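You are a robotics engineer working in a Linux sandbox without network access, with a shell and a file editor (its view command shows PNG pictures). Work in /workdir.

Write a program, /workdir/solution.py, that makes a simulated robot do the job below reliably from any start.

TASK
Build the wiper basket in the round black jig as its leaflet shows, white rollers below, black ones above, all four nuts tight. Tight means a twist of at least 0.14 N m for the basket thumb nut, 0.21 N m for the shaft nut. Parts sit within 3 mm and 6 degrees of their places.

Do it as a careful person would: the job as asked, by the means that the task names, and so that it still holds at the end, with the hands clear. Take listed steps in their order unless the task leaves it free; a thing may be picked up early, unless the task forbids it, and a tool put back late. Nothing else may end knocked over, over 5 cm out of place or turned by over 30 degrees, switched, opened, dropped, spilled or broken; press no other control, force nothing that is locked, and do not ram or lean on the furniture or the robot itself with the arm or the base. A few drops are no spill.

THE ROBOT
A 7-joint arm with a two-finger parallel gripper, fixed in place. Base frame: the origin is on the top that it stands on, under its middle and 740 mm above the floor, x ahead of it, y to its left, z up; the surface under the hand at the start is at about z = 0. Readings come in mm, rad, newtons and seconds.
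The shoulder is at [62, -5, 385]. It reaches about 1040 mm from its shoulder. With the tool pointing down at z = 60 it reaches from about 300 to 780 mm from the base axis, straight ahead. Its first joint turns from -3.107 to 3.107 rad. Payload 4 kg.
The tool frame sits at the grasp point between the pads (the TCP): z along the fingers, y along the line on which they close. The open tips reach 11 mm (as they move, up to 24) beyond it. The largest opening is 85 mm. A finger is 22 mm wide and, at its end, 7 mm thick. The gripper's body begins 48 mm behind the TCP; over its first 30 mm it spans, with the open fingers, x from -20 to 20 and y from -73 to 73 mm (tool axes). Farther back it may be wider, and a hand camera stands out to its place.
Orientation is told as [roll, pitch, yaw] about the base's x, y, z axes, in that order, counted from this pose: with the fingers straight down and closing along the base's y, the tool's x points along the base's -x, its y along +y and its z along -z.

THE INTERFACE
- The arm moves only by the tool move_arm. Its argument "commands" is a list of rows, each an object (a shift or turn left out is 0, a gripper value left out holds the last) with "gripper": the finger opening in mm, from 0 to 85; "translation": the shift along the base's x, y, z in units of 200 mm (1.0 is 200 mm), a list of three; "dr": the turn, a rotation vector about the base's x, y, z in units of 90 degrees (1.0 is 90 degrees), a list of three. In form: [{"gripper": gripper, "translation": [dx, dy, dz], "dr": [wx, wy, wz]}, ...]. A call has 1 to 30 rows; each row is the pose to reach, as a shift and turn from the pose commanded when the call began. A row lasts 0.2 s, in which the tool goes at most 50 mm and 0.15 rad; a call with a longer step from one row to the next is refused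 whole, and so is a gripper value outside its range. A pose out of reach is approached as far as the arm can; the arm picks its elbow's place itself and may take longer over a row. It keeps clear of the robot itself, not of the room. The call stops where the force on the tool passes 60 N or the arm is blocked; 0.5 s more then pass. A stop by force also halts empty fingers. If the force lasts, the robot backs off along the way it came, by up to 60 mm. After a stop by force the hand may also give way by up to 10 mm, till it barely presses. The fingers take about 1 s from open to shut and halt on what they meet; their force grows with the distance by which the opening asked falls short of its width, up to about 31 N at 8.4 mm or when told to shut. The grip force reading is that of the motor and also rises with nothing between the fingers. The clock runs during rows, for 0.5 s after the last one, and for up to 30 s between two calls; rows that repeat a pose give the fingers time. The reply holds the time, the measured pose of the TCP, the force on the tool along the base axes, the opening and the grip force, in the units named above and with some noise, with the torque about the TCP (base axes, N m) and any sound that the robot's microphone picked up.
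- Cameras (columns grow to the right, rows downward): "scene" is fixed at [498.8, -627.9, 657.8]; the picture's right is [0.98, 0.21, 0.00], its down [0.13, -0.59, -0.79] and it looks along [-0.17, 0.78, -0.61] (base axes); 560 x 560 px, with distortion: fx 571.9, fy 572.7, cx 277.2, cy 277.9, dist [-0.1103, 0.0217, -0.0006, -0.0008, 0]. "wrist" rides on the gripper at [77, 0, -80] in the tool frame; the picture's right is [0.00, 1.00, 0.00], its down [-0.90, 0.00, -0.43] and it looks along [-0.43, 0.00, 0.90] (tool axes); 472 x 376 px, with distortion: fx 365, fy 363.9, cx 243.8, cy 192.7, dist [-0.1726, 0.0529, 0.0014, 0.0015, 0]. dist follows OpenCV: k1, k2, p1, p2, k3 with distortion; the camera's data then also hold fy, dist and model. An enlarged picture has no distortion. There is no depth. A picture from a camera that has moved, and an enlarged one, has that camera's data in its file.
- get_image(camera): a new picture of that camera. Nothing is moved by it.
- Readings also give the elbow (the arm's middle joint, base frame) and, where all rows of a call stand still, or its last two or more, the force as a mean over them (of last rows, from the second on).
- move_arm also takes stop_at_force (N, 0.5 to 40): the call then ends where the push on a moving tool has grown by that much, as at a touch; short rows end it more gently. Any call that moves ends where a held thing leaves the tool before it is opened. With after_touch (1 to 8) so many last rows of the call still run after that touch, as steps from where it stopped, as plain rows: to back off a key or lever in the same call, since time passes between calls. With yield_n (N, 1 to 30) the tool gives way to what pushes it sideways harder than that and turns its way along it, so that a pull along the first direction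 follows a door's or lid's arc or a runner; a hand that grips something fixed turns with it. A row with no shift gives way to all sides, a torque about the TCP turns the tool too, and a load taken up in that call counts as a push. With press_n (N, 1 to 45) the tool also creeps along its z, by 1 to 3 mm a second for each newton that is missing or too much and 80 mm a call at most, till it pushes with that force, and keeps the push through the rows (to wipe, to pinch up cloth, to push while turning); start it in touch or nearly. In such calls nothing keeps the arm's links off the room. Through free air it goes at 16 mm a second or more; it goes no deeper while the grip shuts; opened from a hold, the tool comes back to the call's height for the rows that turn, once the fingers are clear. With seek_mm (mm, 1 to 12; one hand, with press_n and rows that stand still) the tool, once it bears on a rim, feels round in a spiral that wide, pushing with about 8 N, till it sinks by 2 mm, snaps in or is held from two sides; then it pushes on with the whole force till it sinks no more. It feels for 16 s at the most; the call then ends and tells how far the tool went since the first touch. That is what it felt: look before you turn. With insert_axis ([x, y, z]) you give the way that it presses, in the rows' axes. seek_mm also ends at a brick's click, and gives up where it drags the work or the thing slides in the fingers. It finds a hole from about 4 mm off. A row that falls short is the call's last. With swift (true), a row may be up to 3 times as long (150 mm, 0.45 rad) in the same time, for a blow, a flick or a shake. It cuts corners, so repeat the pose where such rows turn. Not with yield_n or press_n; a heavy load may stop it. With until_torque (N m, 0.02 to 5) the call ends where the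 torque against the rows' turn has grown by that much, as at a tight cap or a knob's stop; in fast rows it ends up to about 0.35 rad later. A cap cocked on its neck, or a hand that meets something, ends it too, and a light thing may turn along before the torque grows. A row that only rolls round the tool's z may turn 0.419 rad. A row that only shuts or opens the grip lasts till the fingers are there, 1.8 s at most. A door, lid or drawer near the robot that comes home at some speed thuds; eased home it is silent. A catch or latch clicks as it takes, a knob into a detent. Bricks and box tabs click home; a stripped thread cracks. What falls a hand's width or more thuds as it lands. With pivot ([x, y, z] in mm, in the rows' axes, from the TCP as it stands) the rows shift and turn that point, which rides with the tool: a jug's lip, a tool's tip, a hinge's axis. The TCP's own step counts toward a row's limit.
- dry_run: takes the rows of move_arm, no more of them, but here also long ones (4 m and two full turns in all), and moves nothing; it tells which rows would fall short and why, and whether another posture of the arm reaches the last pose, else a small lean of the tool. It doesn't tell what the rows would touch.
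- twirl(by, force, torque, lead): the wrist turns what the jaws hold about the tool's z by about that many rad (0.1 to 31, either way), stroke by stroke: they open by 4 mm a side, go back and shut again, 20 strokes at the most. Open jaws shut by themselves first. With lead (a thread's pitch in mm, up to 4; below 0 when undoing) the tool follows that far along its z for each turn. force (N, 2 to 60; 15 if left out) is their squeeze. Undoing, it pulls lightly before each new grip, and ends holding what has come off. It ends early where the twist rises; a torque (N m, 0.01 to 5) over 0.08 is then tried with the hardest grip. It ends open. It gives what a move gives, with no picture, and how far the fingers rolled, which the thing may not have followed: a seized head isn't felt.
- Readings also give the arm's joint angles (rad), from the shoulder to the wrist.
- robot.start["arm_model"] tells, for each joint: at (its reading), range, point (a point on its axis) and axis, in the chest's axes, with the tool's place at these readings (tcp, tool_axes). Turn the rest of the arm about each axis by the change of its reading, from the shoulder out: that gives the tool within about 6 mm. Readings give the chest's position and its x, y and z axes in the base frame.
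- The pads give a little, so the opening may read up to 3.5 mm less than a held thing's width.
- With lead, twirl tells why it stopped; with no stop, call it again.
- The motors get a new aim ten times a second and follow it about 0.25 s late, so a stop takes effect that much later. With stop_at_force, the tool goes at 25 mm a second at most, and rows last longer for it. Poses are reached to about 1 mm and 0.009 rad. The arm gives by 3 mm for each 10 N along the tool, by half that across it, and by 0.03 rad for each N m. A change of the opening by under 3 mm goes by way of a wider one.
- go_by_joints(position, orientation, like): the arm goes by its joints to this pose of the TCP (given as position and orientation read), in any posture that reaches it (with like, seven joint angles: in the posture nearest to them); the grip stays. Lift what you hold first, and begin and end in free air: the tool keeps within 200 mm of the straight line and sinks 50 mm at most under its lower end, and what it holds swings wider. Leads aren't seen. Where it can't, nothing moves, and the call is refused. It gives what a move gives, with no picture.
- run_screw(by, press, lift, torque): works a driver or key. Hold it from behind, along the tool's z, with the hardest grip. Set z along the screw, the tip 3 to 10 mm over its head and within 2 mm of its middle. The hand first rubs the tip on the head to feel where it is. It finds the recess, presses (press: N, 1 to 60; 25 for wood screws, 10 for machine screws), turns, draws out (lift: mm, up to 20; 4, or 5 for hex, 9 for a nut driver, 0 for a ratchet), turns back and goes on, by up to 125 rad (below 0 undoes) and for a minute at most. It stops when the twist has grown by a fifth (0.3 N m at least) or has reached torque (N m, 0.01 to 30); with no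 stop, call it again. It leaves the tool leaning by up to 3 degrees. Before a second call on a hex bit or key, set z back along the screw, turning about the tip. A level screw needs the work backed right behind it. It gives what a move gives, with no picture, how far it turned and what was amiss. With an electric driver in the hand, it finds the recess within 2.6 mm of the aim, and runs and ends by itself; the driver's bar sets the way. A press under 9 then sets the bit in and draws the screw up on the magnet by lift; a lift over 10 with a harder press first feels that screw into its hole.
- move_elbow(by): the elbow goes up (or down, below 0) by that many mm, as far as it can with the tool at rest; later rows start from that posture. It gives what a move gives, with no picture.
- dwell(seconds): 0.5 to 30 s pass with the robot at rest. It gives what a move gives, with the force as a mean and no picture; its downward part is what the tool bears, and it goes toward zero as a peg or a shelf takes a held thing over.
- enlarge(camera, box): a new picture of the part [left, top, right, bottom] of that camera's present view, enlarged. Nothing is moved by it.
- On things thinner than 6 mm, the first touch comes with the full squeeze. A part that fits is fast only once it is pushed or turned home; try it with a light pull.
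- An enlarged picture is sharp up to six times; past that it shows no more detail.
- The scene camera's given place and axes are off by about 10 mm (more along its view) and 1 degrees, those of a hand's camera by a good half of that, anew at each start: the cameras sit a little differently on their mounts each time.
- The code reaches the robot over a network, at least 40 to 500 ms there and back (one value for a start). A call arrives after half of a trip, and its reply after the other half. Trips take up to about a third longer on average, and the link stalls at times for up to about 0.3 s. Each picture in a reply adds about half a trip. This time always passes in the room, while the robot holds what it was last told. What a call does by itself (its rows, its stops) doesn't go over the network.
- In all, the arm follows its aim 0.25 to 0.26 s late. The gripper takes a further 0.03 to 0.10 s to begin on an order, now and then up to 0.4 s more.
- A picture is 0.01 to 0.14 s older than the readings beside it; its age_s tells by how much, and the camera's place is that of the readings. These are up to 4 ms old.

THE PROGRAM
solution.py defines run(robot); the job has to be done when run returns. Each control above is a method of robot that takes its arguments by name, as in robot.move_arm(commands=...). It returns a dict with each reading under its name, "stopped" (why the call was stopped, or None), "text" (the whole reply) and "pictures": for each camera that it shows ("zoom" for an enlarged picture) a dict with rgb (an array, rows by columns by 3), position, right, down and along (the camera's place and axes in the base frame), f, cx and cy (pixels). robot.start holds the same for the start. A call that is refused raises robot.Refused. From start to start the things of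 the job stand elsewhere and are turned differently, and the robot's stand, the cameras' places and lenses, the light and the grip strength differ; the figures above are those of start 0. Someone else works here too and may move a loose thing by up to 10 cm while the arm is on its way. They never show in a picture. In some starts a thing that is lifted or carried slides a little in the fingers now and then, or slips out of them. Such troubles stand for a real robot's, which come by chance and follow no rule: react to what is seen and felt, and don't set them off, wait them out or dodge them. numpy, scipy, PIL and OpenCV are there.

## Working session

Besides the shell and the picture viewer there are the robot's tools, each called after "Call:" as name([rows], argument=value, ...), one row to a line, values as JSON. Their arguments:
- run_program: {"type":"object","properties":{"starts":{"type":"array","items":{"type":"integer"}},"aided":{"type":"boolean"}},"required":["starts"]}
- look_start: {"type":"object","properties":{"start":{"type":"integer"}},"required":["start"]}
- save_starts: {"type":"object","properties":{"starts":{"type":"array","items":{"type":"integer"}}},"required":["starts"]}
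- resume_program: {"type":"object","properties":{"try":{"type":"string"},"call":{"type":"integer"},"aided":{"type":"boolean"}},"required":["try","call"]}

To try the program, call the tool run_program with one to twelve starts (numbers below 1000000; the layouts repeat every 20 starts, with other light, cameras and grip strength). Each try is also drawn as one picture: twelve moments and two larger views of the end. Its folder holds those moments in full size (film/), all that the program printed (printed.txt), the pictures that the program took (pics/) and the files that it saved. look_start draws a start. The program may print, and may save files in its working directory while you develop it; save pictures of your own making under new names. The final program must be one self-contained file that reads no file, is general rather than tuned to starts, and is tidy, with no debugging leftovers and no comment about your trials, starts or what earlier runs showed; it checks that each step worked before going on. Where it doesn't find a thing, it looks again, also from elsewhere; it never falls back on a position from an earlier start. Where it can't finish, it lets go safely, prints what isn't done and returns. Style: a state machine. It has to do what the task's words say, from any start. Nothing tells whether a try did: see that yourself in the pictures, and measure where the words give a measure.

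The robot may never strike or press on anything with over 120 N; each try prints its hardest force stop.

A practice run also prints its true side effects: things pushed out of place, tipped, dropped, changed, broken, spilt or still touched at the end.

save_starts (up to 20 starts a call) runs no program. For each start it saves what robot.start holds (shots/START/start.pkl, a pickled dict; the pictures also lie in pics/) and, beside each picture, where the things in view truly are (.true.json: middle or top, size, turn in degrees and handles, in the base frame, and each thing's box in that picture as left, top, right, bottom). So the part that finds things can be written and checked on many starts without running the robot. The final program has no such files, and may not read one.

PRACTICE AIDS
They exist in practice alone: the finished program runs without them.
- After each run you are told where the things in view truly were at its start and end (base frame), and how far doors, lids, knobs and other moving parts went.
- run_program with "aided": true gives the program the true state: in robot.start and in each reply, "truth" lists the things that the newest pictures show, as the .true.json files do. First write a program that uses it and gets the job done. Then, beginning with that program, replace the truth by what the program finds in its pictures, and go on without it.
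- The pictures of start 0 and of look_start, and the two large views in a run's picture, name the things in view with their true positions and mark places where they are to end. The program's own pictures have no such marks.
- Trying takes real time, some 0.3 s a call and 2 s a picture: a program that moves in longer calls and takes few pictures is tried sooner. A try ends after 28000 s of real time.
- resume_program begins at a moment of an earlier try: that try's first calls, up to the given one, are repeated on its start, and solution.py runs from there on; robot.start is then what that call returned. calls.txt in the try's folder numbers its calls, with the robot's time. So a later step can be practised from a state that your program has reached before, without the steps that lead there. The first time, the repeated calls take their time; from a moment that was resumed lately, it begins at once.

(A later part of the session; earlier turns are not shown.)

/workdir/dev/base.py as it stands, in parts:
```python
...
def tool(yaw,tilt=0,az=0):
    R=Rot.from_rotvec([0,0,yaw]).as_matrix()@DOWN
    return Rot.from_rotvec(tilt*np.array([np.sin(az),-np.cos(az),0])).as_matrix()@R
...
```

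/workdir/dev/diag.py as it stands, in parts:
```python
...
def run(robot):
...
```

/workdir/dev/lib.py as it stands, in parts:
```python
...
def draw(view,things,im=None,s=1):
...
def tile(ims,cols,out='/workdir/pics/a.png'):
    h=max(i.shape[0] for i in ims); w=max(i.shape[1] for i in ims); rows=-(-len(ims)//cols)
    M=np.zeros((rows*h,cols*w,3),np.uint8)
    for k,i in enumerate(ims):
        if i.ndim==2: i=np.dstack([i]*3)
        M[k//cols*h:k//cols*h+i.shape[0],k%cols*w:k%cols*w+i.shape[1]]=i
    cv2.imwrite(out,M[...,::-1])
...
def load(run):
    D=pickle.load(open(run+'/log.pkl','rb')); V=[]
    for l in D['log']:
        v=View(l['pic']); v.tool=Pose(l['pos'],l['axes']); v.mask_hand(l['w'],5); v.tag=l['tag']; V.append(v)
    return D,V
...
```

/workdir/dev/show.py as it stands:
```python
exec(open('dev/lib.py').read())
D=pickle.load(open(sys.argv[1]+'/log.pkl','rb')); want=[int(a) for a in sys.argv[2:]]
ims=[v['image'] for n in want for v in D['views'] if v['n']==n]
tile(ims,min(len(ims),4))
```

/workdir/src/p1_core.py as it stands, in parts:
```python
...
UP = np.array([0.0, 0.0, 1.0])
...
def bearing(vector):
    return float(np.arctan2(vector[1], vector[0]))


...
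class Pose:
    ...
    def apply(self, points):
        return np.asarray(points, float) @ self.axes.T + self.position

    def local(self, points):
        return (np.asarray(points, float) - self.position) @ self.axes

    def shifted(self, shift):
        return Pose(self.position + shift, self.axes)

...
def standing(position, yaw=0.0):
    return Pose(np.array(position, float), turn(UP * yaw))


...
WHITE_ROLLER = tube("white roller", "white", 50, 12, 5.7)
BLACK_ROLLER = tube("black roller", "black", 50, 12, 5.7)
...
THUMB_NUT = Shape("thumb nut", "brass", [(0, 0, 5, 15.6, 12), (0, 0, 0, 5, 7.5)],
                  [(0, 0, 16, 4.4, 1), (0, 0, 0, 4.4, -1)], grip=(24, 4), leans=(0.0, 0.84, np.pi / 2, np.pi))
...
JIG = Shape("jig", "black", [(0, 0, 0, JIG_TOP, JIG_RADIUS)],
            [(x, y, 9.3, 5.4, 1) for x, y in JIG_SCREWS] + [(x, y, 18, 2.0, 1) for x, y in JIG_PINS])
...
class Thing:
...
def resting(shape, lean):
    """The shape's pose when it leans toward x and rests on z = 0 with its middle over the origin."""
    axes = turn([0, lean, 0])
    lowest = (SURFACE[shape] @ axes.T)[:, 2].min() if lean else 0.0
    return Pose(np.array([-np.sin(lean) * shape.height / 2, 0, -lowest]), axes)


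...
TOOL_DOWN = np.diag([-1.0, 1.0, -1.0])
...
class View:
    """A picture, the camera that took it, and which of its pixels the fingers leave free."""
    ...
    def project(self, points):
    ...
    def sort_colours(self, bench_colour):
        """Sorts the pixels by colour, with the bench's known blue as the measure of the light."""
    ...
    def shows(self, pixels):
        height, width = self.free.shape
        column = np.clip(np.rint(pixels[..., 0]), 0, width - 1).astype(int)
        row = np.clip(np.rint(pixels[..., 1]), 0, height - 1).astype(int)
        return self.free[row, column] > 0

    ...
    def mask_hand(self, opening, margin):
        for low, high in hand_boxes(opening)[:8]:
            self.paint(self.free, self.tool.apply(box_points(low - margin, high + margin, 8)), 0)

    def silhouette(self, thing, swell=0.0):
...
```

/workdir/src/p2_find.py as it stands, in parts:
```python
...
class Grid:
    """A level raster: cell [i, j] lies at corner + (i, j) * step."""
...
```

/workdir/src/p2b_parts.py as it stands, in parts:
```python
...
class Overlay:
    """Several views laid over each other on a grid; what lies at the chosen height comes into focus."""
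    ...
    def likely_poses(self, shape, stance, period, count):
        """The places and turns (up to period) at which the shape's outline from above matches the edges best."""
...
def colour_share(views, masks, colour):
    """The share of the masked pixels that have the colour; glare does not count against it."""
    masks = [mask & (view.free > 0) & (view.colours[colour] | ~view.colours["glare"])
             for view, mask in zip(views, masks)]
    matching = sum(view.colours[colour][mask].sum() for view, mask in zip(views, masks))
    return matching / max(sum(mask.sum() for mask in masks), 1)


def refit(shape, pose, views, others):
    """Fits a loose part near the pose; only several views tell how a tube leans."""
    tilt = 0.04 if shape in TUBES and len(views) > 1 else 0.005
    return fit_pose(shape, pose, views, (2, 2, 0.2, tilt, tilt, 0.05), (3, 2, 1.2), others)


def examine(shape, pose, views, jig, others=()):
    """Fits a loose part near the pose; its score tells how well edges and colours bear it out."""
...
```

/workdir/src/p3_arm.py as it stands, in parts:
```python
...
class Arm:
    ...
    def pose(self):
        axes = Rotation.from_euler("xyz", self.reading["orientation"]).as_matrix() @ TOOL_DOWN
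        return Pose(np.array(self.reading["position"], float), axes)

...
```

```bash
cd /workdir && grep -v "^      move 8\|^fitted\|truth" runs/012_start1/printed.txt | head -230 | cut -c1-420 | awk 'NR<=3 || NR>150'
```

```text
[0s real 0 call 0 pic 0] locate_jig
    thumb n 0.92 [353 220   8] | thumb n 0.91 [510  71   8] | spreade 0.91 [647  38   6] | black r 0.90 [430   1  25] | spacer  0.90 [387 175  19] | spider 0.90 [713 130   8] | spider 0.89 [678 340   8] | thumb n 0.85 [422 212   8] | white r 0.84 [576 171  33] | black r 0.79 [497 130  33] | rod cag 0.77 [790 250  77] | white r 0.76 [ 328 -110   25] | shaft n 0.75 [353 -42  13] | white r 0.72 [263 183  25] | black r 0
[52s real 154 call 28 pic 13] choose
[555s real 902 call 271 pic 64] align
    held [-0.84 -0.57 57.15] axis [  -0.32    0.53 -100.  ] 0.85 w 23.2
    cage [-0.32 -0.66] 0.002 0.76
[568s real 928 call 277 pic 65] insert
      move 6 [579.7, 128.1, 126.1] [-2.7, 0.5, 1.9] 23.2  []
[576s real 951 call 280 pic 65] confirm
[582s real 961 call 284 pic 67] choose
    black roller [429.95   0.42  24.96] 
[582s real 961 call 284 pic 67] approach
    refit 0.95 [-0.23  0.3  -0.  ]
    plan r 370 z 56.5 twist -0.42 tilt 0.00 0.00 cost 0
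[588s real 972 call 288 pic 68] grasp
    held [ 0.3   0.24 57.04] axis [   0.28   -0.73 -100.  ] 1.00 w 15.3
[600s real 982 call 293 pic 68] inspect
    plan r 538 z 126.6 twist 0.39 tilt 0.00 0.01 cost 0
    held [ 0.95  0.12 57.07] axis [  -0.59   -0.6  -100.  ] 0.54 w 15.3
[600s real 986 call 295 pic 69] align
      move None [428.6, 0.4, 79.2] [-0.6, 0.3, 0.1] 0.1 stopped in row 1: the held thing left the tool; th []
align: the arm did not get there (stopped in row 1: the held thing left the tool; the commanded pose is now the measured one)
[603s real 987 call 296 pic 69] recover
[605s real 990 call 297 pic 69] inspect
inspect: the black roller has slipped out of the fingers
[605s real 990 call 297 pic 69] recover
[607s real 992 call 298 pic 69] choose
[607s real 992 call 298 pic 69] survey
    black r 0.91 [429   0  25] | spider 0.89 [678 340   8] | spreade 0.88 [647  38   6] | thumb n 0.88 [353 220   8] | thumb n 0.86 [422 212   8] | thumb n 0.84 [510  71   8] | shaft n 0.79 [353 -42  13] | black r 0.57 [ 279 -365   20] lean1.57
[652s real 1082 call 322 pic 80] choose
    black roller [428.5    0.16  24.95] 
[652s real 1082 call 322 pic 80] approach
    refit 0.96 [-0.06  0.28 -0.01]
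    plan r 368 z 56.5 twist -0.42 tilt 0.00 0.00 cost 0
[688s real 1100 call 326 pic 81] grasp
    held [-0.64  0.17 56.76] axis [   0.83   -0.52 -100.  ] 1.00 w 23.2
[702s real 1107 call 332 pic 81] inspect
    plan r 540 z 126.2 twist 0.39 tilt 0.01 0.00 cost 0
    held [-1.04 -0.02 56.66] axis [   0.21   -0.66 -100.  ] 0.89 w 23.2
[702s real 1111 call 334 pic 82] align
    held [-0.89  0.04 56.58] axis [   0.22   -0.68 -100.  ] 0.85 w 23.2
    cage [ 0.42 -0.6 ] -0.000 0.59
[720s real 1128 call 343 pic 83] insert
      move 6 [557.8, 207.9, 125.5] [0.7, 2.0, 1.0] 23.2  []
[728s real 1138 call 346 pic 83] confirm
[733s real 1145 call 350 pic 85] choose
    black roller [ 278.9  -365.21   20.03] 
[733s real 1145 call 350 pic 85] approach
      move None [422.8, -327.0, 231.9] [-0.2, 0.8, 0.6] 64.2 stopped in row 22: the arm was blocked; the comman []
approach: the arm did not get there (stopped in row 22: the arm was blocked; the commanded pose is now the measured one)
[742s real 1151 call 352 pic 85] recover
[744s real 1153 call 353 pic 85] choose
    black roller [ 278.9  -365.21   20.03] 
[744s real 1153 call 353 pic 85] approach
      move None [395.2, -357.2, 292.1] [0.1, 0.1, -0.2] 64.2 stopped in row 6: the arm was blocked; the command []
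approach: the arm did not get there (stopped in row 6: the arm was blocked; the commanded pose is now the measured one)
[746s real 1155 call 355 pic 85] recover
      move None [396.8, -356.8, 321.0] [0.2, 0.3, 0.2] 64.2  ['out of reach, approached as far as the arm can: row 3 (row 3: joint 6 at its end (1 is at the shoulder); short by 10.0 mm and 0.017 rad)']
[748s real 1156 call 356 pic 85] choose
    black roller [ 278.9  -365.21   20.03] 
[748s real 1156 call 356 pic 85] approach
      move None [391.9, -361.9, 321.9] [0.1, 1.1, -0.1] 64.2  ['out of reach, approached as far as the arm can: row 3 (row 3: joint 6 at its end (1 is at the shoulder); short by 6.0 mm and 0.017 rad)']
approach: the arm did not get there (out of reach)
[750s real 1158 call 358 pic 85] recover
      move None [391.1, -362.2, 326.6] [-0.2, 0.8, -0.4] 64.2  ['out of reach, approached as far as the arm can: row 1 (row 1: joint 6 at its end (1 is at the shoulder); short by 4.0 mm and 0.0 rad)']
[752s real 1159 call 359 pic 85] choose
    black roller [ 278.9  -365.21   20.03] 
[752s real 1159 call 359 pic 85] approach
      move None [388.2, -365.1, 326.7] [0.0, 0.6, 1.1] 64.2  ['out of reach, approached as far as the arm can: row 3 (row 3: joint 6 at its end (1 is at the shoulder); short by 7.0 mm and 0.017 rad)']
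approach: the arm did not get there (out of reach)
[754s real 1161 call 361 pic 85] recover
[755s real 1162 call 362 pic 85] choose
    black roller [ 278.9  -365.21   20.03] 
[755s real 1162 call 362 pic 85] approach
      move None [389.3, -364.1, 330.2] [-0.8, 0.6, 0.1] 64.2  ['out of reach, approached as far as the arm can: row 3 (row 3: joint 6 at its end (1 is at the shoulder); short by 11.0 mm and 0.035 rad)']
approach: the arm did not get there (out of reach)
[757s real 1164 call 364 pic 85] recover
[757s real 1164 call 364 pic 85] choose
    black roller [ 278.9  -365.21   20.03] 
[757s real 1164 call 364 pic 85] approach
      move None [385.1, -367.3, 330.3] [-0.4, -0.7, -0.2] 64.2  ['out of reach, approached as far as the arm can: row 3 (row 3: joint 6 at its end (1 is at the shoulder); short by 7.0 mm and 0.017 rad)']
approach: the arm did not get there (out of reach)
[760s real 1167 call 366 pic 85] recover
```

```bash
cd /workdir && grep -h "stopped\|: the\|not where" runs/012_start1/printed.txt runs/012_start2/printed.txt | cut -c1-150 | head -40; python3 - <<'EOF'
import pickle
s=pickle.load(open('shots/0/start.pkl','rb'))
print(s['arm_model'])
EOF
cat > dev/t7.py <<'EOF'
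exec(open('dev/lib.py').read())
def getview(D,n):
    v=[v for v in D['views'] if v['n']==n][0]
    S=pickle.load(open('shots/%s/start.pkl'%D['start'],'rb'))['pictures']['wrist']
    V=View(dict(S,rgb=v['image'])); V.image=v['image'].astype(np.float32)
    V.camera=Pose(*v['cam']); V.tool=Pose(*v['tool'])
    if not v['cal']: V.camera=V.camera@Pose(*D['mount'])
    V.mask_hand(v['w'],0.7); V.sort_colours(D['bench']); V.truth=v['truth']; V.w=v['w']
    return V
def getrun(run):
    D=pickle.load(open(run+'/log.pkl','rb')); D['start']=int(run.split('start')[1].strip('/')); return D
EOF
python3 - <<'EOF'
exec(open('dev/t7.py').read())
D=getrun('runs/012_start19'); ims=[]
for n in (79,80,85,86,87,90,91,95,96,101,105,106):
    V=getview(D,n)
    t=[t for t in V.truth if t['name'].startswith('basket')]
    t=min(t,key=lambda t:np.linalg.norm(np.array(t['centre'])-V.tool.position))
    print(n,V.tool.local(t['centre']),t['tilt'],t['centre'])
    if n in (79,86,101,106):
        c=V.project(V.tool.apply([0,0,19])).astype(int); s=5
        th=Thing(THUMB_NUT,V.tool@Pose(np.array([0,0.4,27.3]),TOOL_DOWN))
        im=draw(V,[th],s=s); ims.append(im[(c[1]-50)*s:(c[1]+50)*s,(c[0]-60)*s:(c[0]+60)*s])
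tile(ims,2)
EOF
```

```text
      move 3 [421.3, 98.8, 56.8] [-0.6, 0.1, 1.0] 23.9 stopped in row 3: the force on the tool changed by []
      move None [681.6, 138.0, 165.0] [0.6, 1.3, 0.9] 0.0 stopped in row 8: the held thing left the tool; th []
align: the arm did not get there (stopped in row 8: the held thing left the tool; the commanded pose is now the measured one)
inspect: the spider has slipped out of the fingers
      move None [428.6, 0.4, 79.2] [-0.6, 0.3, 0.1] 0.1 stopped in row 1: the held thing left the tool; th []
align: the arm did not get there (stopped in row 1: the held thing left the tool; the commanded pose is now the measured one)
inspect: the black roller has slipped out of the fingers
      move None [422.8, -327.0, 231.9] [-0.2, 0.8, 0.6] 64.2 stopped in row 22: the arm was blocked; the comman []
approach: the arm did not get there (stopped in row 22: the arm was blocked; the commanded pose is now the measured one)
      move None [395.2, -357.2, 292.1] [0.1, 0.1, -0.2] 64.2 stopped in row 6: the arm was blocked; the command []
approach: the arm did not get there (stopped in row 6: the arm was blocked; the commanded pose is now the measured one)
approach: the arm did not get there (out of reach)
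approach: the arm did not get there (out of reach)
approach: the arm did not get there (out of reach)
approach: the arm did not get there (out of reach)
approach: the arm did not get there (out of reach)
approach: the arm did not get there (out of reach)
approach: the arm did not get there (out of reach)
approach: the arm did not get there (out of reach)
approach: the arm did not get there (out of reach)
approach: the arm did not get there (out of reach)
approach: the arm did not get there (out of reach)
approach: the arm did not get there (out of reach)
      move None [320.3, 677.9, 214.4] [-0.2, -0.1, 0.2] 0.0 stopped in row 9: the held thing left the tool; th []
align: the arm did not get there (stopped in row 9: the held thing left the tool; the commanded pose is now the measured one)
inspect: the rod cage has slipped out of the fingers
      move 3 [196.2, 328.8, 26.0] [0.6, -0.3, -0.5] 22.9 stopped in row 3: the force on the tool changed by []
      move 3 [197.3, 328.8, 26.6] [0.2, 0.2, -0.2] 23.1 stopped in row 3: the force on the tool changed by []
      move 3 [197.4, 329.1, 26.5] [-0.3, 0.3, 0.6] 23.2 stopped in row 3: the force on the tool changed by []
      move 3 [197.4, 329.1, 27.6] [-0.7, -0.1, 1.1] 23.0 stopped in row 3: the force on the tool changed by []
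      move 3 [198.2, 329.1, 26.7] [0.3, -0.3, 1.4] 23.3 stopped in row 3: the force on the tool changed by []
      move 3 [198.4, 328.8, 27.1] [-0.5, -0.3, 0.5] 23.0 stopped in row 3: the force on the tool changed by []
      move 3 [197.6, 329.4, 26.2] [-0.2, 1.1, 0.3] 23.4 stopped in row 3: the force on the tool changed by []
      move 3 [197.3, 329.6, 27.2] [0.4, -0.3, -0.5] 23.6 stopped in row 3: the force on the tool changed by []
      move 3 [198.4, 329.3, 26.9] [-0.4, -0.6, 0.4] 23.1 stopped in row 3: the force on the tool changed by []
      move 3 [198.0, 329.1, 27.4] [-0.2, -0.1, 0.6] 23.3 stopped in row 3: the force on the tool changed by []
      move 3 [198.3, 328.7, 27.2] [0.3, 0.3, -0.4] 23.1 stopped in row 3: the force on the tool changed by []
{'at': [0.40963, 0.56147, 0.87458, 1.47812, -0.4372, 1.30603, -2.63772], 'range': [[-3.05433, 3.05433], [-2.19911, 2.19911], [-3.05433, 3.05433], [0.03491, 2.53073], [-3.05433, 3.05433], [-2.04204, 2.04204], [-3.05433, 3.05433]], 'point': [[60.0, 0.0, -128.3], [62.1, -4.9, 0.0], [167.4, 33.8, 178.1], [272.4, 83.8, 353.6], [450.7, -7.9, 296.4], [540.3, -57.1, 268.7], [540.4, -57.0, 101.3]], 'axis': [[0.0, 0.0, 1.0], [-0.3982, 0.9173, 0.0], [-0.4884, -0.212, -0.8465], [0.3404, 0.8469, -0.4086], [-0.8452, 0.466, 0.2616], [0.4828, 0.8757, 0.0001], [-0.0001, 0.0, 1.0]], 'slides': [False, False, False, False, False, False, False], 'tcp': [540.4, -56.9, -40.8], 'tool_axes': [[-1.0, -0.0001, -0.0001], [-0.0001, 1.0, 0.0], [0.0001, 0.0, -1.0]]}
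79 [-1.157  1.232 18.362] 0 [440.0, 275.0, 33.0]
80 [-0.881  1.076 18.781] 0 [511.0, 128.0, 176.0]
85 [-1.664  0.218 18.842] 0 [618.0, 126.0, 33.0]
86 [-0.48   1.254 20.882] 0 [510.0, 129.0, 173.0]
87 [-1.297  0.975 20.581] 2 [509.0, 130.0, 157.0]
90 [-1.09   0.581 18.13 ] 0 [616.0, 126.0, 33.0]
91 [-0.908  1.361 18.64 ] 0 [508.0, 128.0, 175.0]
95 [-1.666  0.521 19.605] 0 [589.0, 298.0, 33.0]
96 [-1.751  0.147 18.759] 1 [487.0, 210.0, 176.0]
101 [-1.367  0.153 19.47 ] 0 [533.0, 294.0, 32.0]
105 [-1.656  0.959 18.622] 0 [531.0, 293.0, 33.0]
106 [-1.302 -0.338 19.329] 0 [485.0, 211.0, 175.0]
```

View /workdir/pics/a.png

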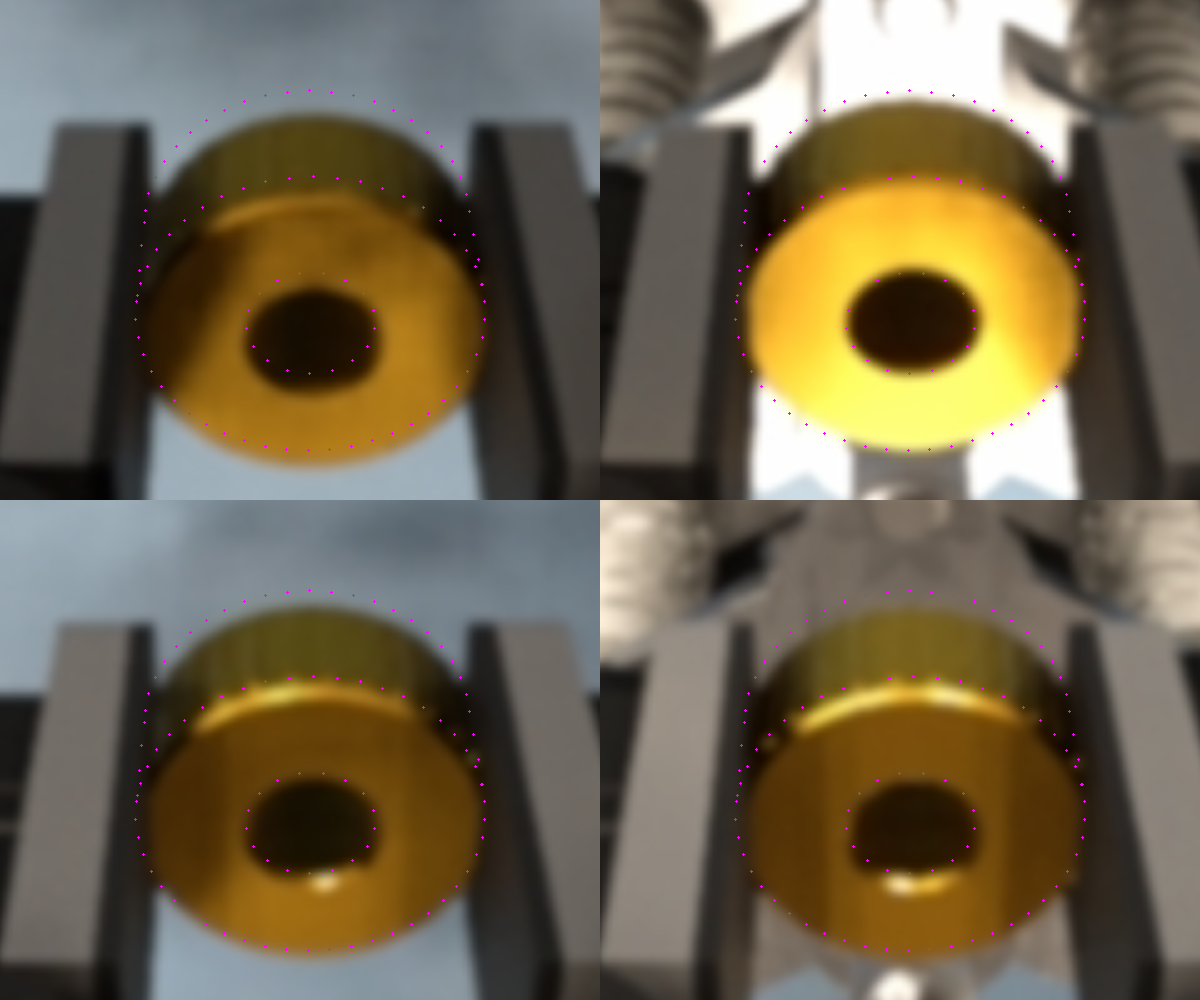

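```bash
cd /workdir && grep -A1 "survey$\|locate_jig$" runs/012_start1/printed.txt | cut -c1-700; grep -A1 "survey$\|locate_jig$" runs/012_start2/printed.txt | cut -c1-700; python3 dev/show.py runs/012_start1 69 70 71 72 73 74 75 76 77 78 79 80; sed -n 345,356p runs/012_start1/calls.txt | cut -c1-300
```

```text
[0s real 0 call 0 pic 0] locate_jig
    thumb n 0.92 [353 220   8] | thumb n 0.91 [510  71   8] | spreade 0.91 [647  38   6] | black r 0.90 [430   1  25] | spacer  0.90 [387 175  19] | spider 0.90 [713 130   8] | spider 0.89 [678 340   8] | thumb n 0.85 [422 212   8] | white r 0.84 [576 171  33] | black r 0.79 [497 130  33] | rod cag 0.77 [790 250  77] | white r 0.76 [ 328 -110   25] | shaft n 0.75 [353 -42  13] | white r 0.72 [263 183  25] | black r 0.59 [ 279 -365   20] lean1.57
--
[373s real 613 call 185 pic 41] survey
    black r 0.92 [421  98  25] | black r 0.90 [430   0  25] | spreade 0.90 [647  38   6] | spider 0.89 [678 340   8] | spacer  0.89 [387 175  20] | spider 0.88 [710 133   8] | thumb n 0.87 [510  71   8] | thumb n 0.86 [353 220   8] | thumb n 0.84 [422 212   8] | shaft n 0.79 [353 -42  13] | black r 0.58 [ 279 -365   20] lean1.57
--
[607s real 992 call 298 pic 69] survey
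    black r 0.91 [429   0  25] | spider 0.89 [678 340   8] | spreade 0.88 [647  38   6] | thumb n 0.88 [353 220   8] | thumb n 0.86 [422 212   8] | thumb n 0.84 [510  71   8] | shaft n 0.79 [353 -42  13] | black r 0.57 [ 279 -365   20] lean1.57
[0s real 0 call 0 pic 0] locate_jig
    spreade 0.93 [417 464   6] | spider 0.92 [409 581   8] | thumb n 0.92 [468 353   8] | black r 0.91 [121 350  25] | black r 0.90 [290 292  25] | thumb n 0.90 [396 176   8] | spacer  0.90 [172 214  19] | spider 0.89 [217 632   9] | thumb n 0.87 [163 469   8] | white r 0.79 [222 199  25] | white r 0.78 [250 355  25] | rod cag 0.77 [344 781  77] | shaft n 0.76 [413 392  13] | white r 0.76 [307 396  12] lean1.57 | black r 0.71 [272 399  12] lean1.57
--
[86s real 192 call 42 pic 15] survey
    spider 0.92 [409 581   9] | spreade 0.92 [418 464   6] | black r 0.90 [121 351  25] | thumb n 0.90 [396 175   8] | thumb n 0.90 [163 469   8] | spacer  0.90 [172 214  19] | black r 0.90 [290 292  25] | thumb n 0.90 [468 352   8] | spider 0.89 [217 632   8] | white r 0.81 [222 198  25] | white r 0.79 [250 355  25] | rod cag 0.77 [324 770  77] | shaft n 0.75 [413 393  13] | white r 0.73 [307 395  12] lean1.58 | black r 0.65 [272 399  12] lean1.59
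345 726.1 s move_arm
346 727.9 s move_arm
347 729.5 s move_arm
348 729.9 s get_image
349 733.2 s move_arm
350 733.7 s get_image
351 735.2 s dry_run
352 741.6 s move_arm
353 743.6 s move_arm
354 744.2 s dry_run
355 746.3 s move_arm
356 748.2 s move_arm
```

View /workdir/pics/a.png

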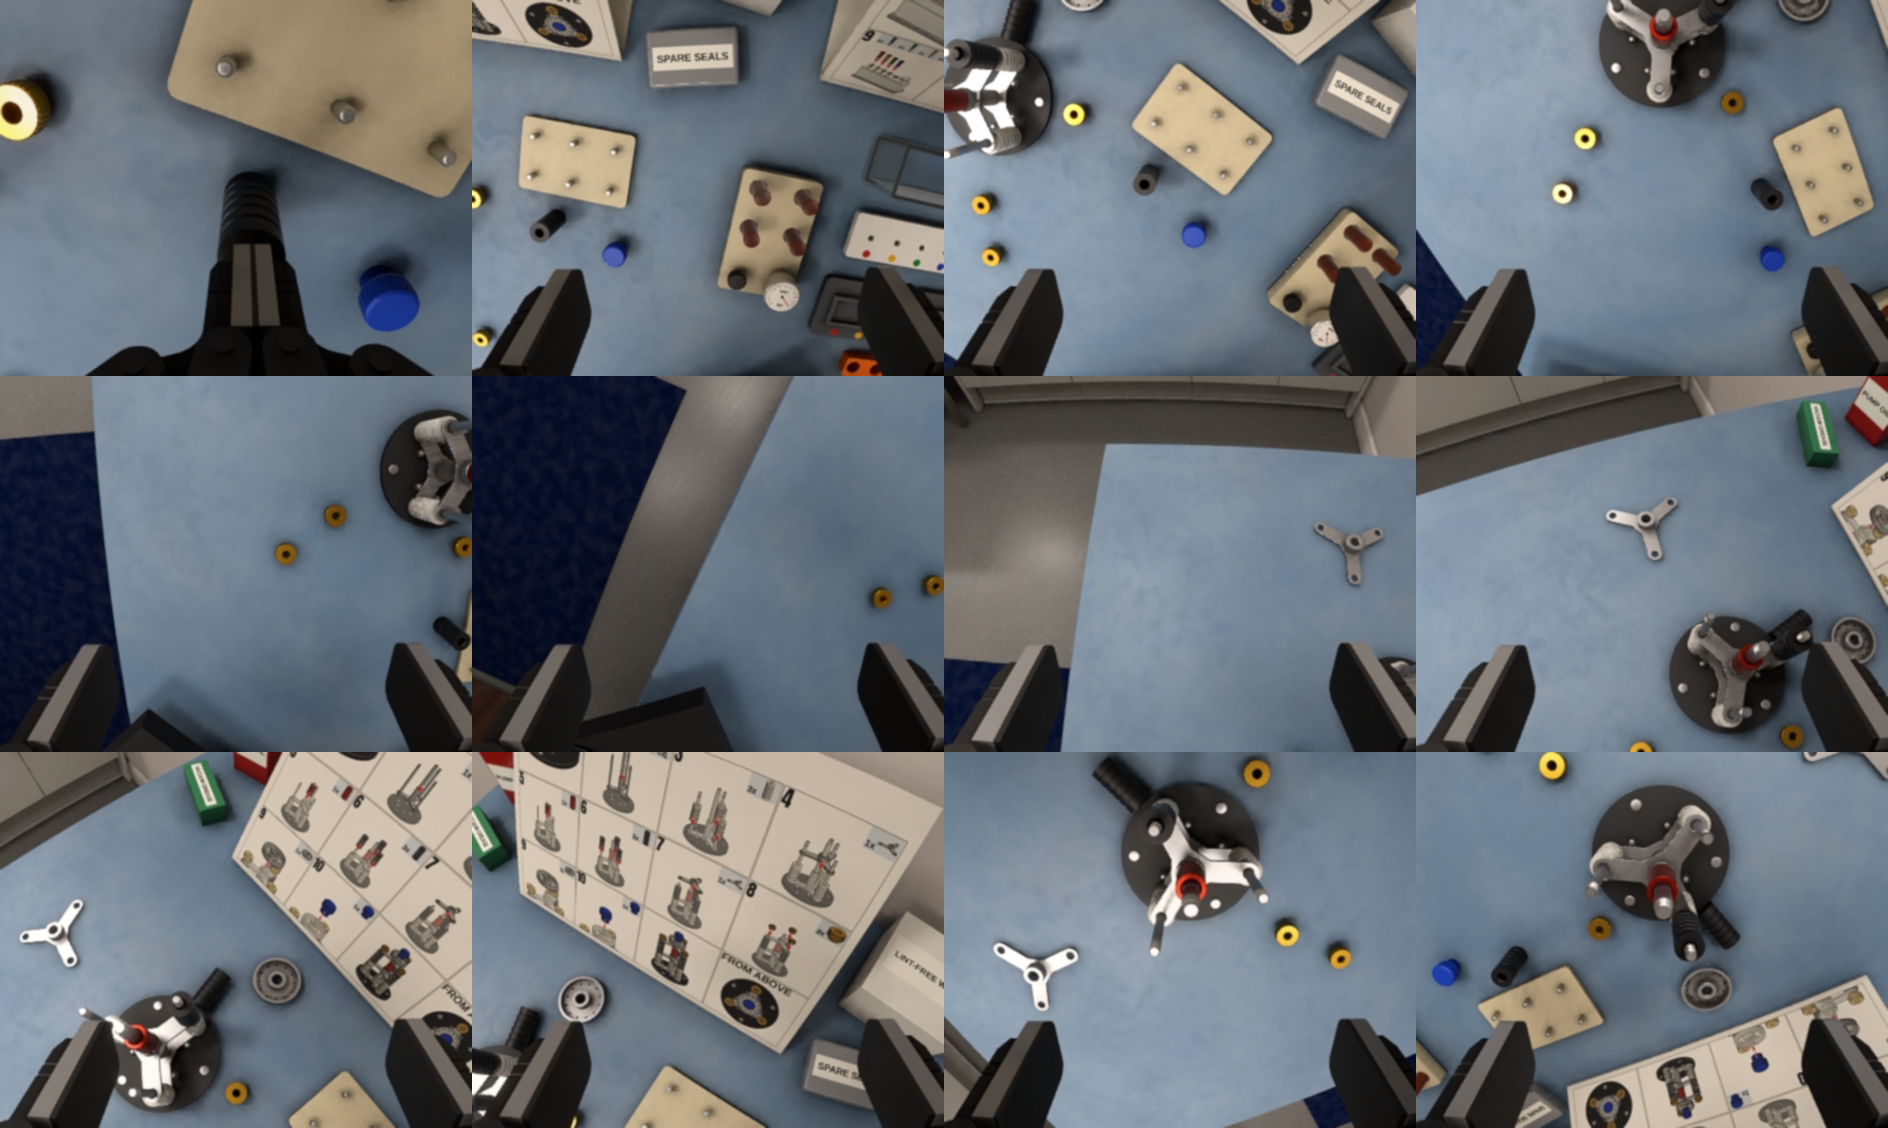

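View /workdir/runs/012_start1/film.png

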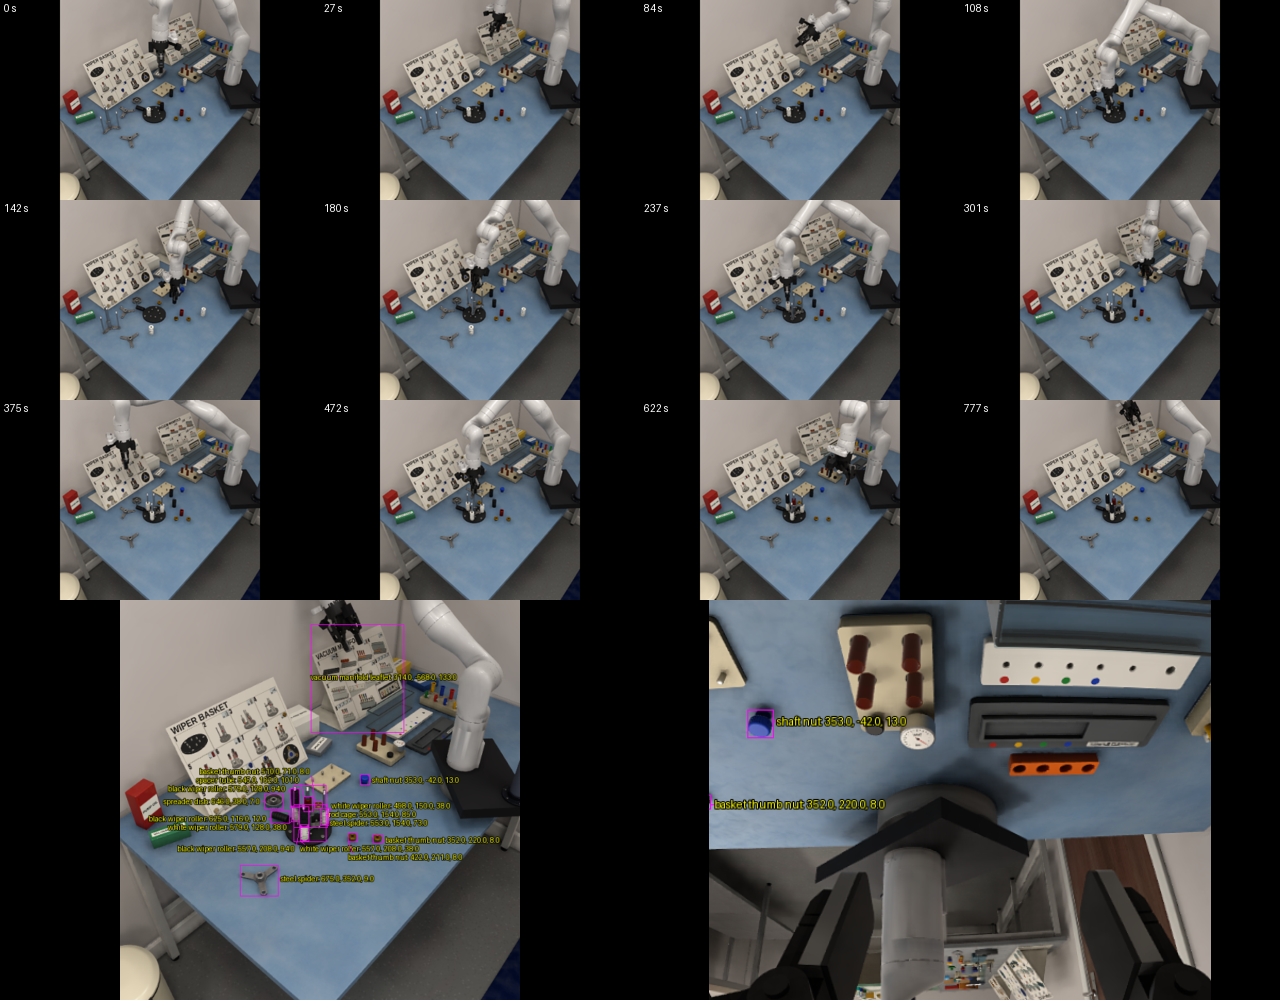

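```bash
cd /workdir && cat > dev/t8.py <<'EOF'
exec(open('dev/t7.py').read())
D=getrun(sys.argv[1]); V=[getview(D,n) for n in range(int(sys.argv[2]),int(sys.argv[3])+1)]
jig=Thing(JIG,Pose(*D['jig']))
t=time.time(); ov=Overlay(V,Grid(jig.pose.position,560,1.5)); print(time.time()-t)
ims=[]
for shape in (BLACK_ROLLER,):
  for floor in (0,8):
    t=time.time(); poses=ov.likely_poses(shape,resting(shape,np.pi/2).shifted(UP*floor),np.pi,12); print('t',time.time()-t)
    for p in poses:
        r=refit(shape,p,V,[]); e=examine(shape,p,V,jig); print(floor,e.middle,'%.2f %.2f'%(r.score,e.score),'%.2f'%bearing(e.pose.axes[:,2]))
EOF
python3 dev/t8.py runs/012_start1 1 13; python3 dev/t8.py runs/012_start1 70 80
```

```text
0.3105137348175049
t 2.6912505626678467
0 [624.819 115.792  11.972] 0.62 0.58 2.63
0 [ 160.208 -252.494   12.001] 0.30 0.34 0.89
0 [ 276.171 -367.588   12.036] 0.61 0.54 2.36
0 [ 649.809 -348.932   12.   ] 0.37 0.03 2.24
0 [ 638.266 -334.436   12.005] 0.34 0.01 2.24
0 [ 142.901 -226.476   12.002] 0.26 0.14 2.36
0 [ 658.187 -359.495   11.993] 0.34 0.03 2.23
0 [ 585.237 -161.719   12.347] 0.25 0.01 0.38
0 [ 130.621 -237.675   11.994] 0.27 0.00 2.47
0 [790.46  229.648  11.932] 0.29 0.15 2.21
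0 [  91.857 -225.779   11.984] 0.12 0.26 0.77
0 [617.831 105.206  12.093] 0.31 0.22 2.60
t 2.118767738342285
8 [623.927 116.68   18.87 ] 0.41 0.32 2.69
8 [ 165.817 -252.649   20.006] 0.30 0.31 0.90
8 [ 279.045 -365.116   20.032] 0.66 0.58 2.35
8 [ 149.253 -227.608   20.003] 0.29 0.13 2.36
8 [677.098 -82.965  20.194] 0.36 0.00 2.45
8 [ 646.425 -343.913   19.995] 0.33 0.02 2.24
8 [ 586.4   -165.055   20.609] 0.21 0.00 0.63
8 [ 655.35  -355.111   19.997] 0.28 0.03 2.24
8 [ 635.652 -330.35    19.993] 0.31 0.01 2.24
8 [ 142.724 -213.648   19.949] 0.24 0.21 2.36
8 [789.891 228.721  19.868] 0.25 0.13 2.11
8 [ 137.402 -237.062   19.998] 0.25 0.00 2.48
0.20775485038757324
t 1.8810365200042725
0 [ 154.033 -250.503   12.004] 0.42 0.35 0.79
0 [624.326 115.651  11.952] 0.55 0.50 2.64
0 [ 277.231 -365.238   12.005] 0.30 0.27 2.23
0 [ 649.16  -351.343   11.995] 0.32 0.02 2.23
0 [ 139.244 -223.061   11.997] 0.23 0.13 2.36
0 [618.46  107.429  11.678] 0.37 0.40 2.60
0 [ 658.185 -362.863   12.   ] 0.27 0.02 2.23
0 [642.237  41.334  11.424] 0.41 0.28 3.00
0 [ 129.068 -238.804   11.991] 0.25 0.00 2.46
0 [  88.154 -222.8     12.022] 0.12 0.18 0.80
0 [ 133.47  -208.271   11.025] 0.28 0.25 2.45
0 [ 584.996 -161.914   11.954] 0.25 0.02 0.37
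t 1.317915678024292
8 [ 165.58  -252.857   20.009] 0.32 0.30 0.90
8 [ 278.899 -365.206   20.027] 0.65 0.58 2.36
8 [616.343 103.997  20.061] 0.23 0.20 2.75
8 [ 149.073 -227.696   20.009] 0.27 0.13 2.36
8 [ 645.394 -345.635   20.001] 0.31 0.02 2.23
8 [ 141.15  -212.183   19.715] 0.28 0.25 2.37
8 [623.851 116.776  18.484] 0.34 0.39 2.62
8 [ 654.655 -357.377   20.001] 0.27 0.02 2.23
8 [ 153.015 -256.945   20.002] 0.30 0.21 0.79
8 [ 136.502 -240.279   20.011] 0.29 0.00 2.37
8 [  98.045 -226.564   19.998] 0.21 0.19 0.77
8 [676.685 -82.497  21.239] 0.36 0.00 2.46
```

```bash
cd /workdir && cat > /tmp/a.py <<'EOF'
exec(open('dev/t7.py').read())
ims=[]
def crop(v,th,s=5,r=32):
    c=v.project(th.middle).astype(int); im=draw(v,[],s=s); im=np.pad(im,((200,200),(200,200),(0,0)))
    im=im[200+(c[1]-r)*s:200+(c[1]+r)*s,200+(c[0]-r)*s:200+(c[0]+r)*s]
    return (255*(im/255.)**.6).astype(np.uint8)
for run,rng,items in (('runs/012_start1',range(1,14),[(BLACK_ROLLER,(624.8,115.8,0),2.63),(BLACK_ROLLER,(279,-365,8),2.35),(BLACK_ROLLER,(160,-252,0),.89)]),('runs/012_start2',range(1,14),[(BLACK_ROLLER,(272,399,0),None),(WHITE_ROLLER,(307,396,0),None)])):
    D=getrun(run); V=[getview(D,n) for n in rng]; jig=Thing(JIG,Pose(*D['jig']))
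    for shape,p,yaw in items:
        th=max((examine(shape,standing(p,y)@resting(shape,np.pi/2),V,jig) for y in ([yaw] if yaw else np.arange(0,np.pi,.1))),key=lambda t:t.score)
        vs=sorted([v for v in V if v.shows(v.project(th.middle))],key=lambda v:np.linalg.norm(v.eye-th.middle))[:4]
        around = [view.silhouette(th, 8) & ~view.silhouette(th, 3) & ~view.silhouette(jig) for view in vs]
        print(th.middle,th.score,colour_share(vs,around,'bench'),colour_share(vs,[v.silhouette(th,-1.5) for v in vs],shape.colour),len(vs))
        ims+=[crop(v,th) for v in vs]+[np.zeros((10,10,3),np.uint8)]*(4-len(vs))
tile(ims,4)
EOF
python3 /tmp/a.py
```

```text
[624.817 115.773  11.973] 0.5859157919883728 0.9525547445255474 0.9987623762376238 4
[ 279.035 -365.147   20.027] 0.5826824963092804 0.9572327044025157 0.6360424028268551 1
[ 160.125 -252.453   11.997] 0.33969699740409853 0.665943600867679 0.9112903225806451 1
[271.955 398.968  12.031] 0.7235076427459717 0.7185471135286893 0.9807478122513922 4
[307.108 395.526  12.032] 0.7633711695671082 0.8316349809885931 0.9875350576503583 4
```

View /workdir/pics/a.png

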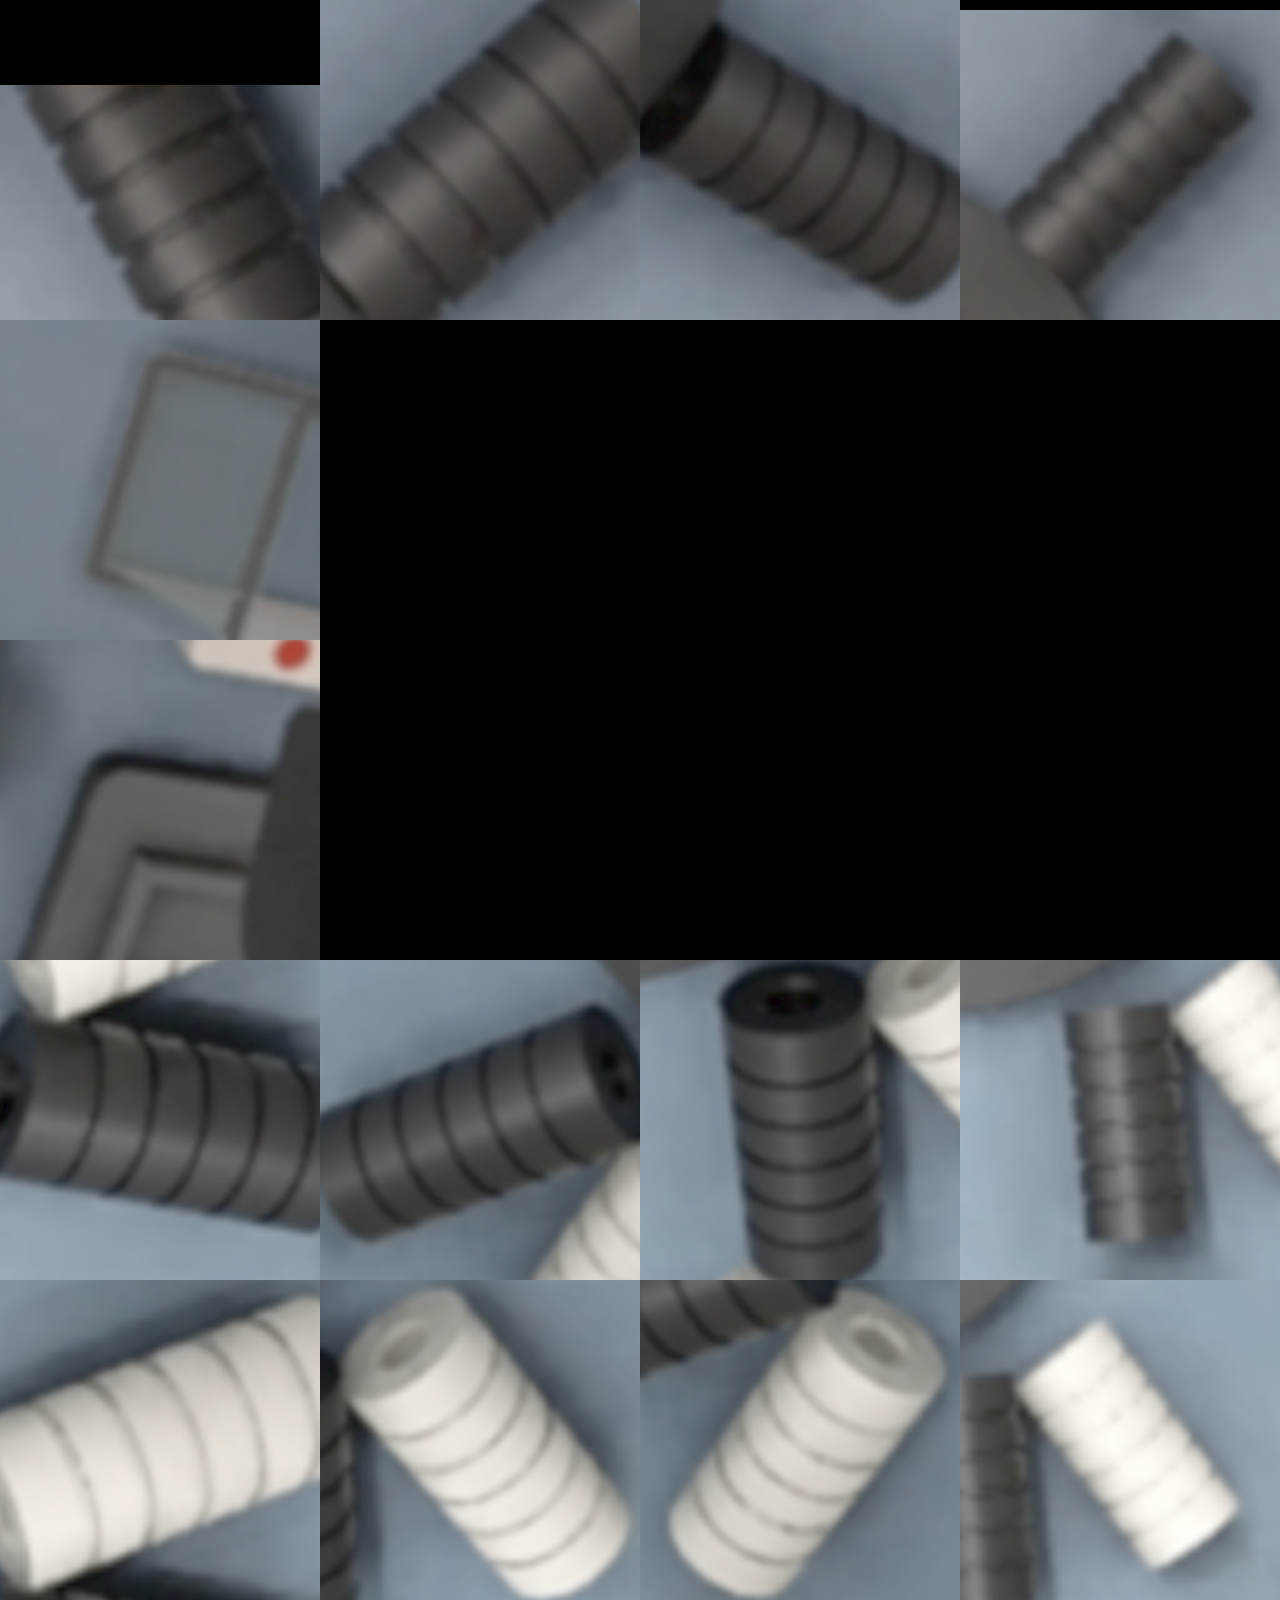

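Call:
save_starts(starts=[20,40,60,80,100,120,23,43,34,54])

```text
shots/20: start.pkl, pics/000_scene.true.json, pics/000_wrist.true.json
shots/40: start.pkl, pics/000_scene.true.json, pics/000_wrist.true.json
shots/60: start.pkl, pics/000_scene.true.json, pics/000_wrist.true.json
shots/80: start.pkl, pics/000_scene.true.json, pics/000_wrist.true.json
shots/100: start.pkl, pics/000_scene.true.json, pics/000_wrist.true.json
shots/120: start.pkl, pics/000_scene.true.json, pics/000_wrist.true.json
shots/23: start.pkl, pics/000_scene.true.json, pics/000_wrist.true.json
shots/43: start.pkl, pics/000_scene.true.json, pics/000_wrist.true.json
shots/34: start.pkl, pics/000_scene.true.json, pics/000_wrist.true.json
shots/54: start.pkl, pics/000_scene.true.json, pics/000_wrist.true.json
```

```bash
cd /workdir && ls shots/0 shots/0/pics; cat shots/0/pics/*scene*.true.json | head -c 1500
```

```text
shots/0:
pics
start.pkl

shots/0/pics:
000_scene.json
000_scene.png
000_scene.true.json
000_wrist.json
000_wrist.png
000_wrist.true.json
{"time_s": 0.0, "things": [{"name": "rod cage", "centre": [170.0, 320.0, 77.0], "size": [101.0, 90.0, 155.0], "yaw": 156.0, "tilt": 0, "foot_top_z": [0.0, 155.0], "box": [206, 165, 254, 245]}, {"name": "steel spider", "centre": [181.0, 107.0, 9.0], "size": [101.0, 90.0, 17.0], "yaw": 130.0, "tilt": 0, "foot_top_z": [0.0, 17.0], "box": [170, 276, 228, 310]}, {"name": "steel spider", "centre": [284.0, 219.0, 9.0], "size": [101.0, 90.0, 17.0], "yaw": -77.0, "tilt": 0, "foot_top_z": [0.0, 17.0], "box": [240, 254, 289, 287]}, {"name": "white wiper roller", "centre": [581.0, -160.0, 25.0], "size": [24.0, 24.0, 50.0], "yaw": 26.0, "tilt": 0, "foot_top_z": [0.0, 50.0], "box": [406, 436, 431, 474]}, {"name": "white wiper roller", "centre": [448.0, -87.0, 25.0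], "size": [24.0, 24.0, 50.0], "yaw": 50.0, "tilt": 0, "foot_top_z": [0.0, 50.0], "box": [317, 379, 336, 415]}, {"name": "white wiper roller", "centre": [352.0, -225.0, 25.0], "size": [24.0, 24.0, 50.0], "yaw": 58.0, "tilt": 0, "foot_top_z": [0.0, 50.0], "box": [225, 445, 245, 484]}, {"name": "black wiper roller", "centre": [412.0, -19.0, 25.0], "size": [24.0, 24.0, 50.0], "yaw": 111.0, "tilt": 0, "foot_top_z": [0.0, 50.0], "box": [302, 343, 319, 377]}, {"name": "black wiper roller", "centre": [643.0, 23.0, 25.0], "size": [24.0, 24.0, 50.0], "yaw": -17.0, "tilt": 0, "foot_top_z": [0.0, 50.0], "box": [452, 347, 475, 381]}, {"name": "black wiper roller", "centre": [398.0, 132.0, 25.0], "size": [24.0, 24.0, 50.0], "yaw": -124.0, "til
```

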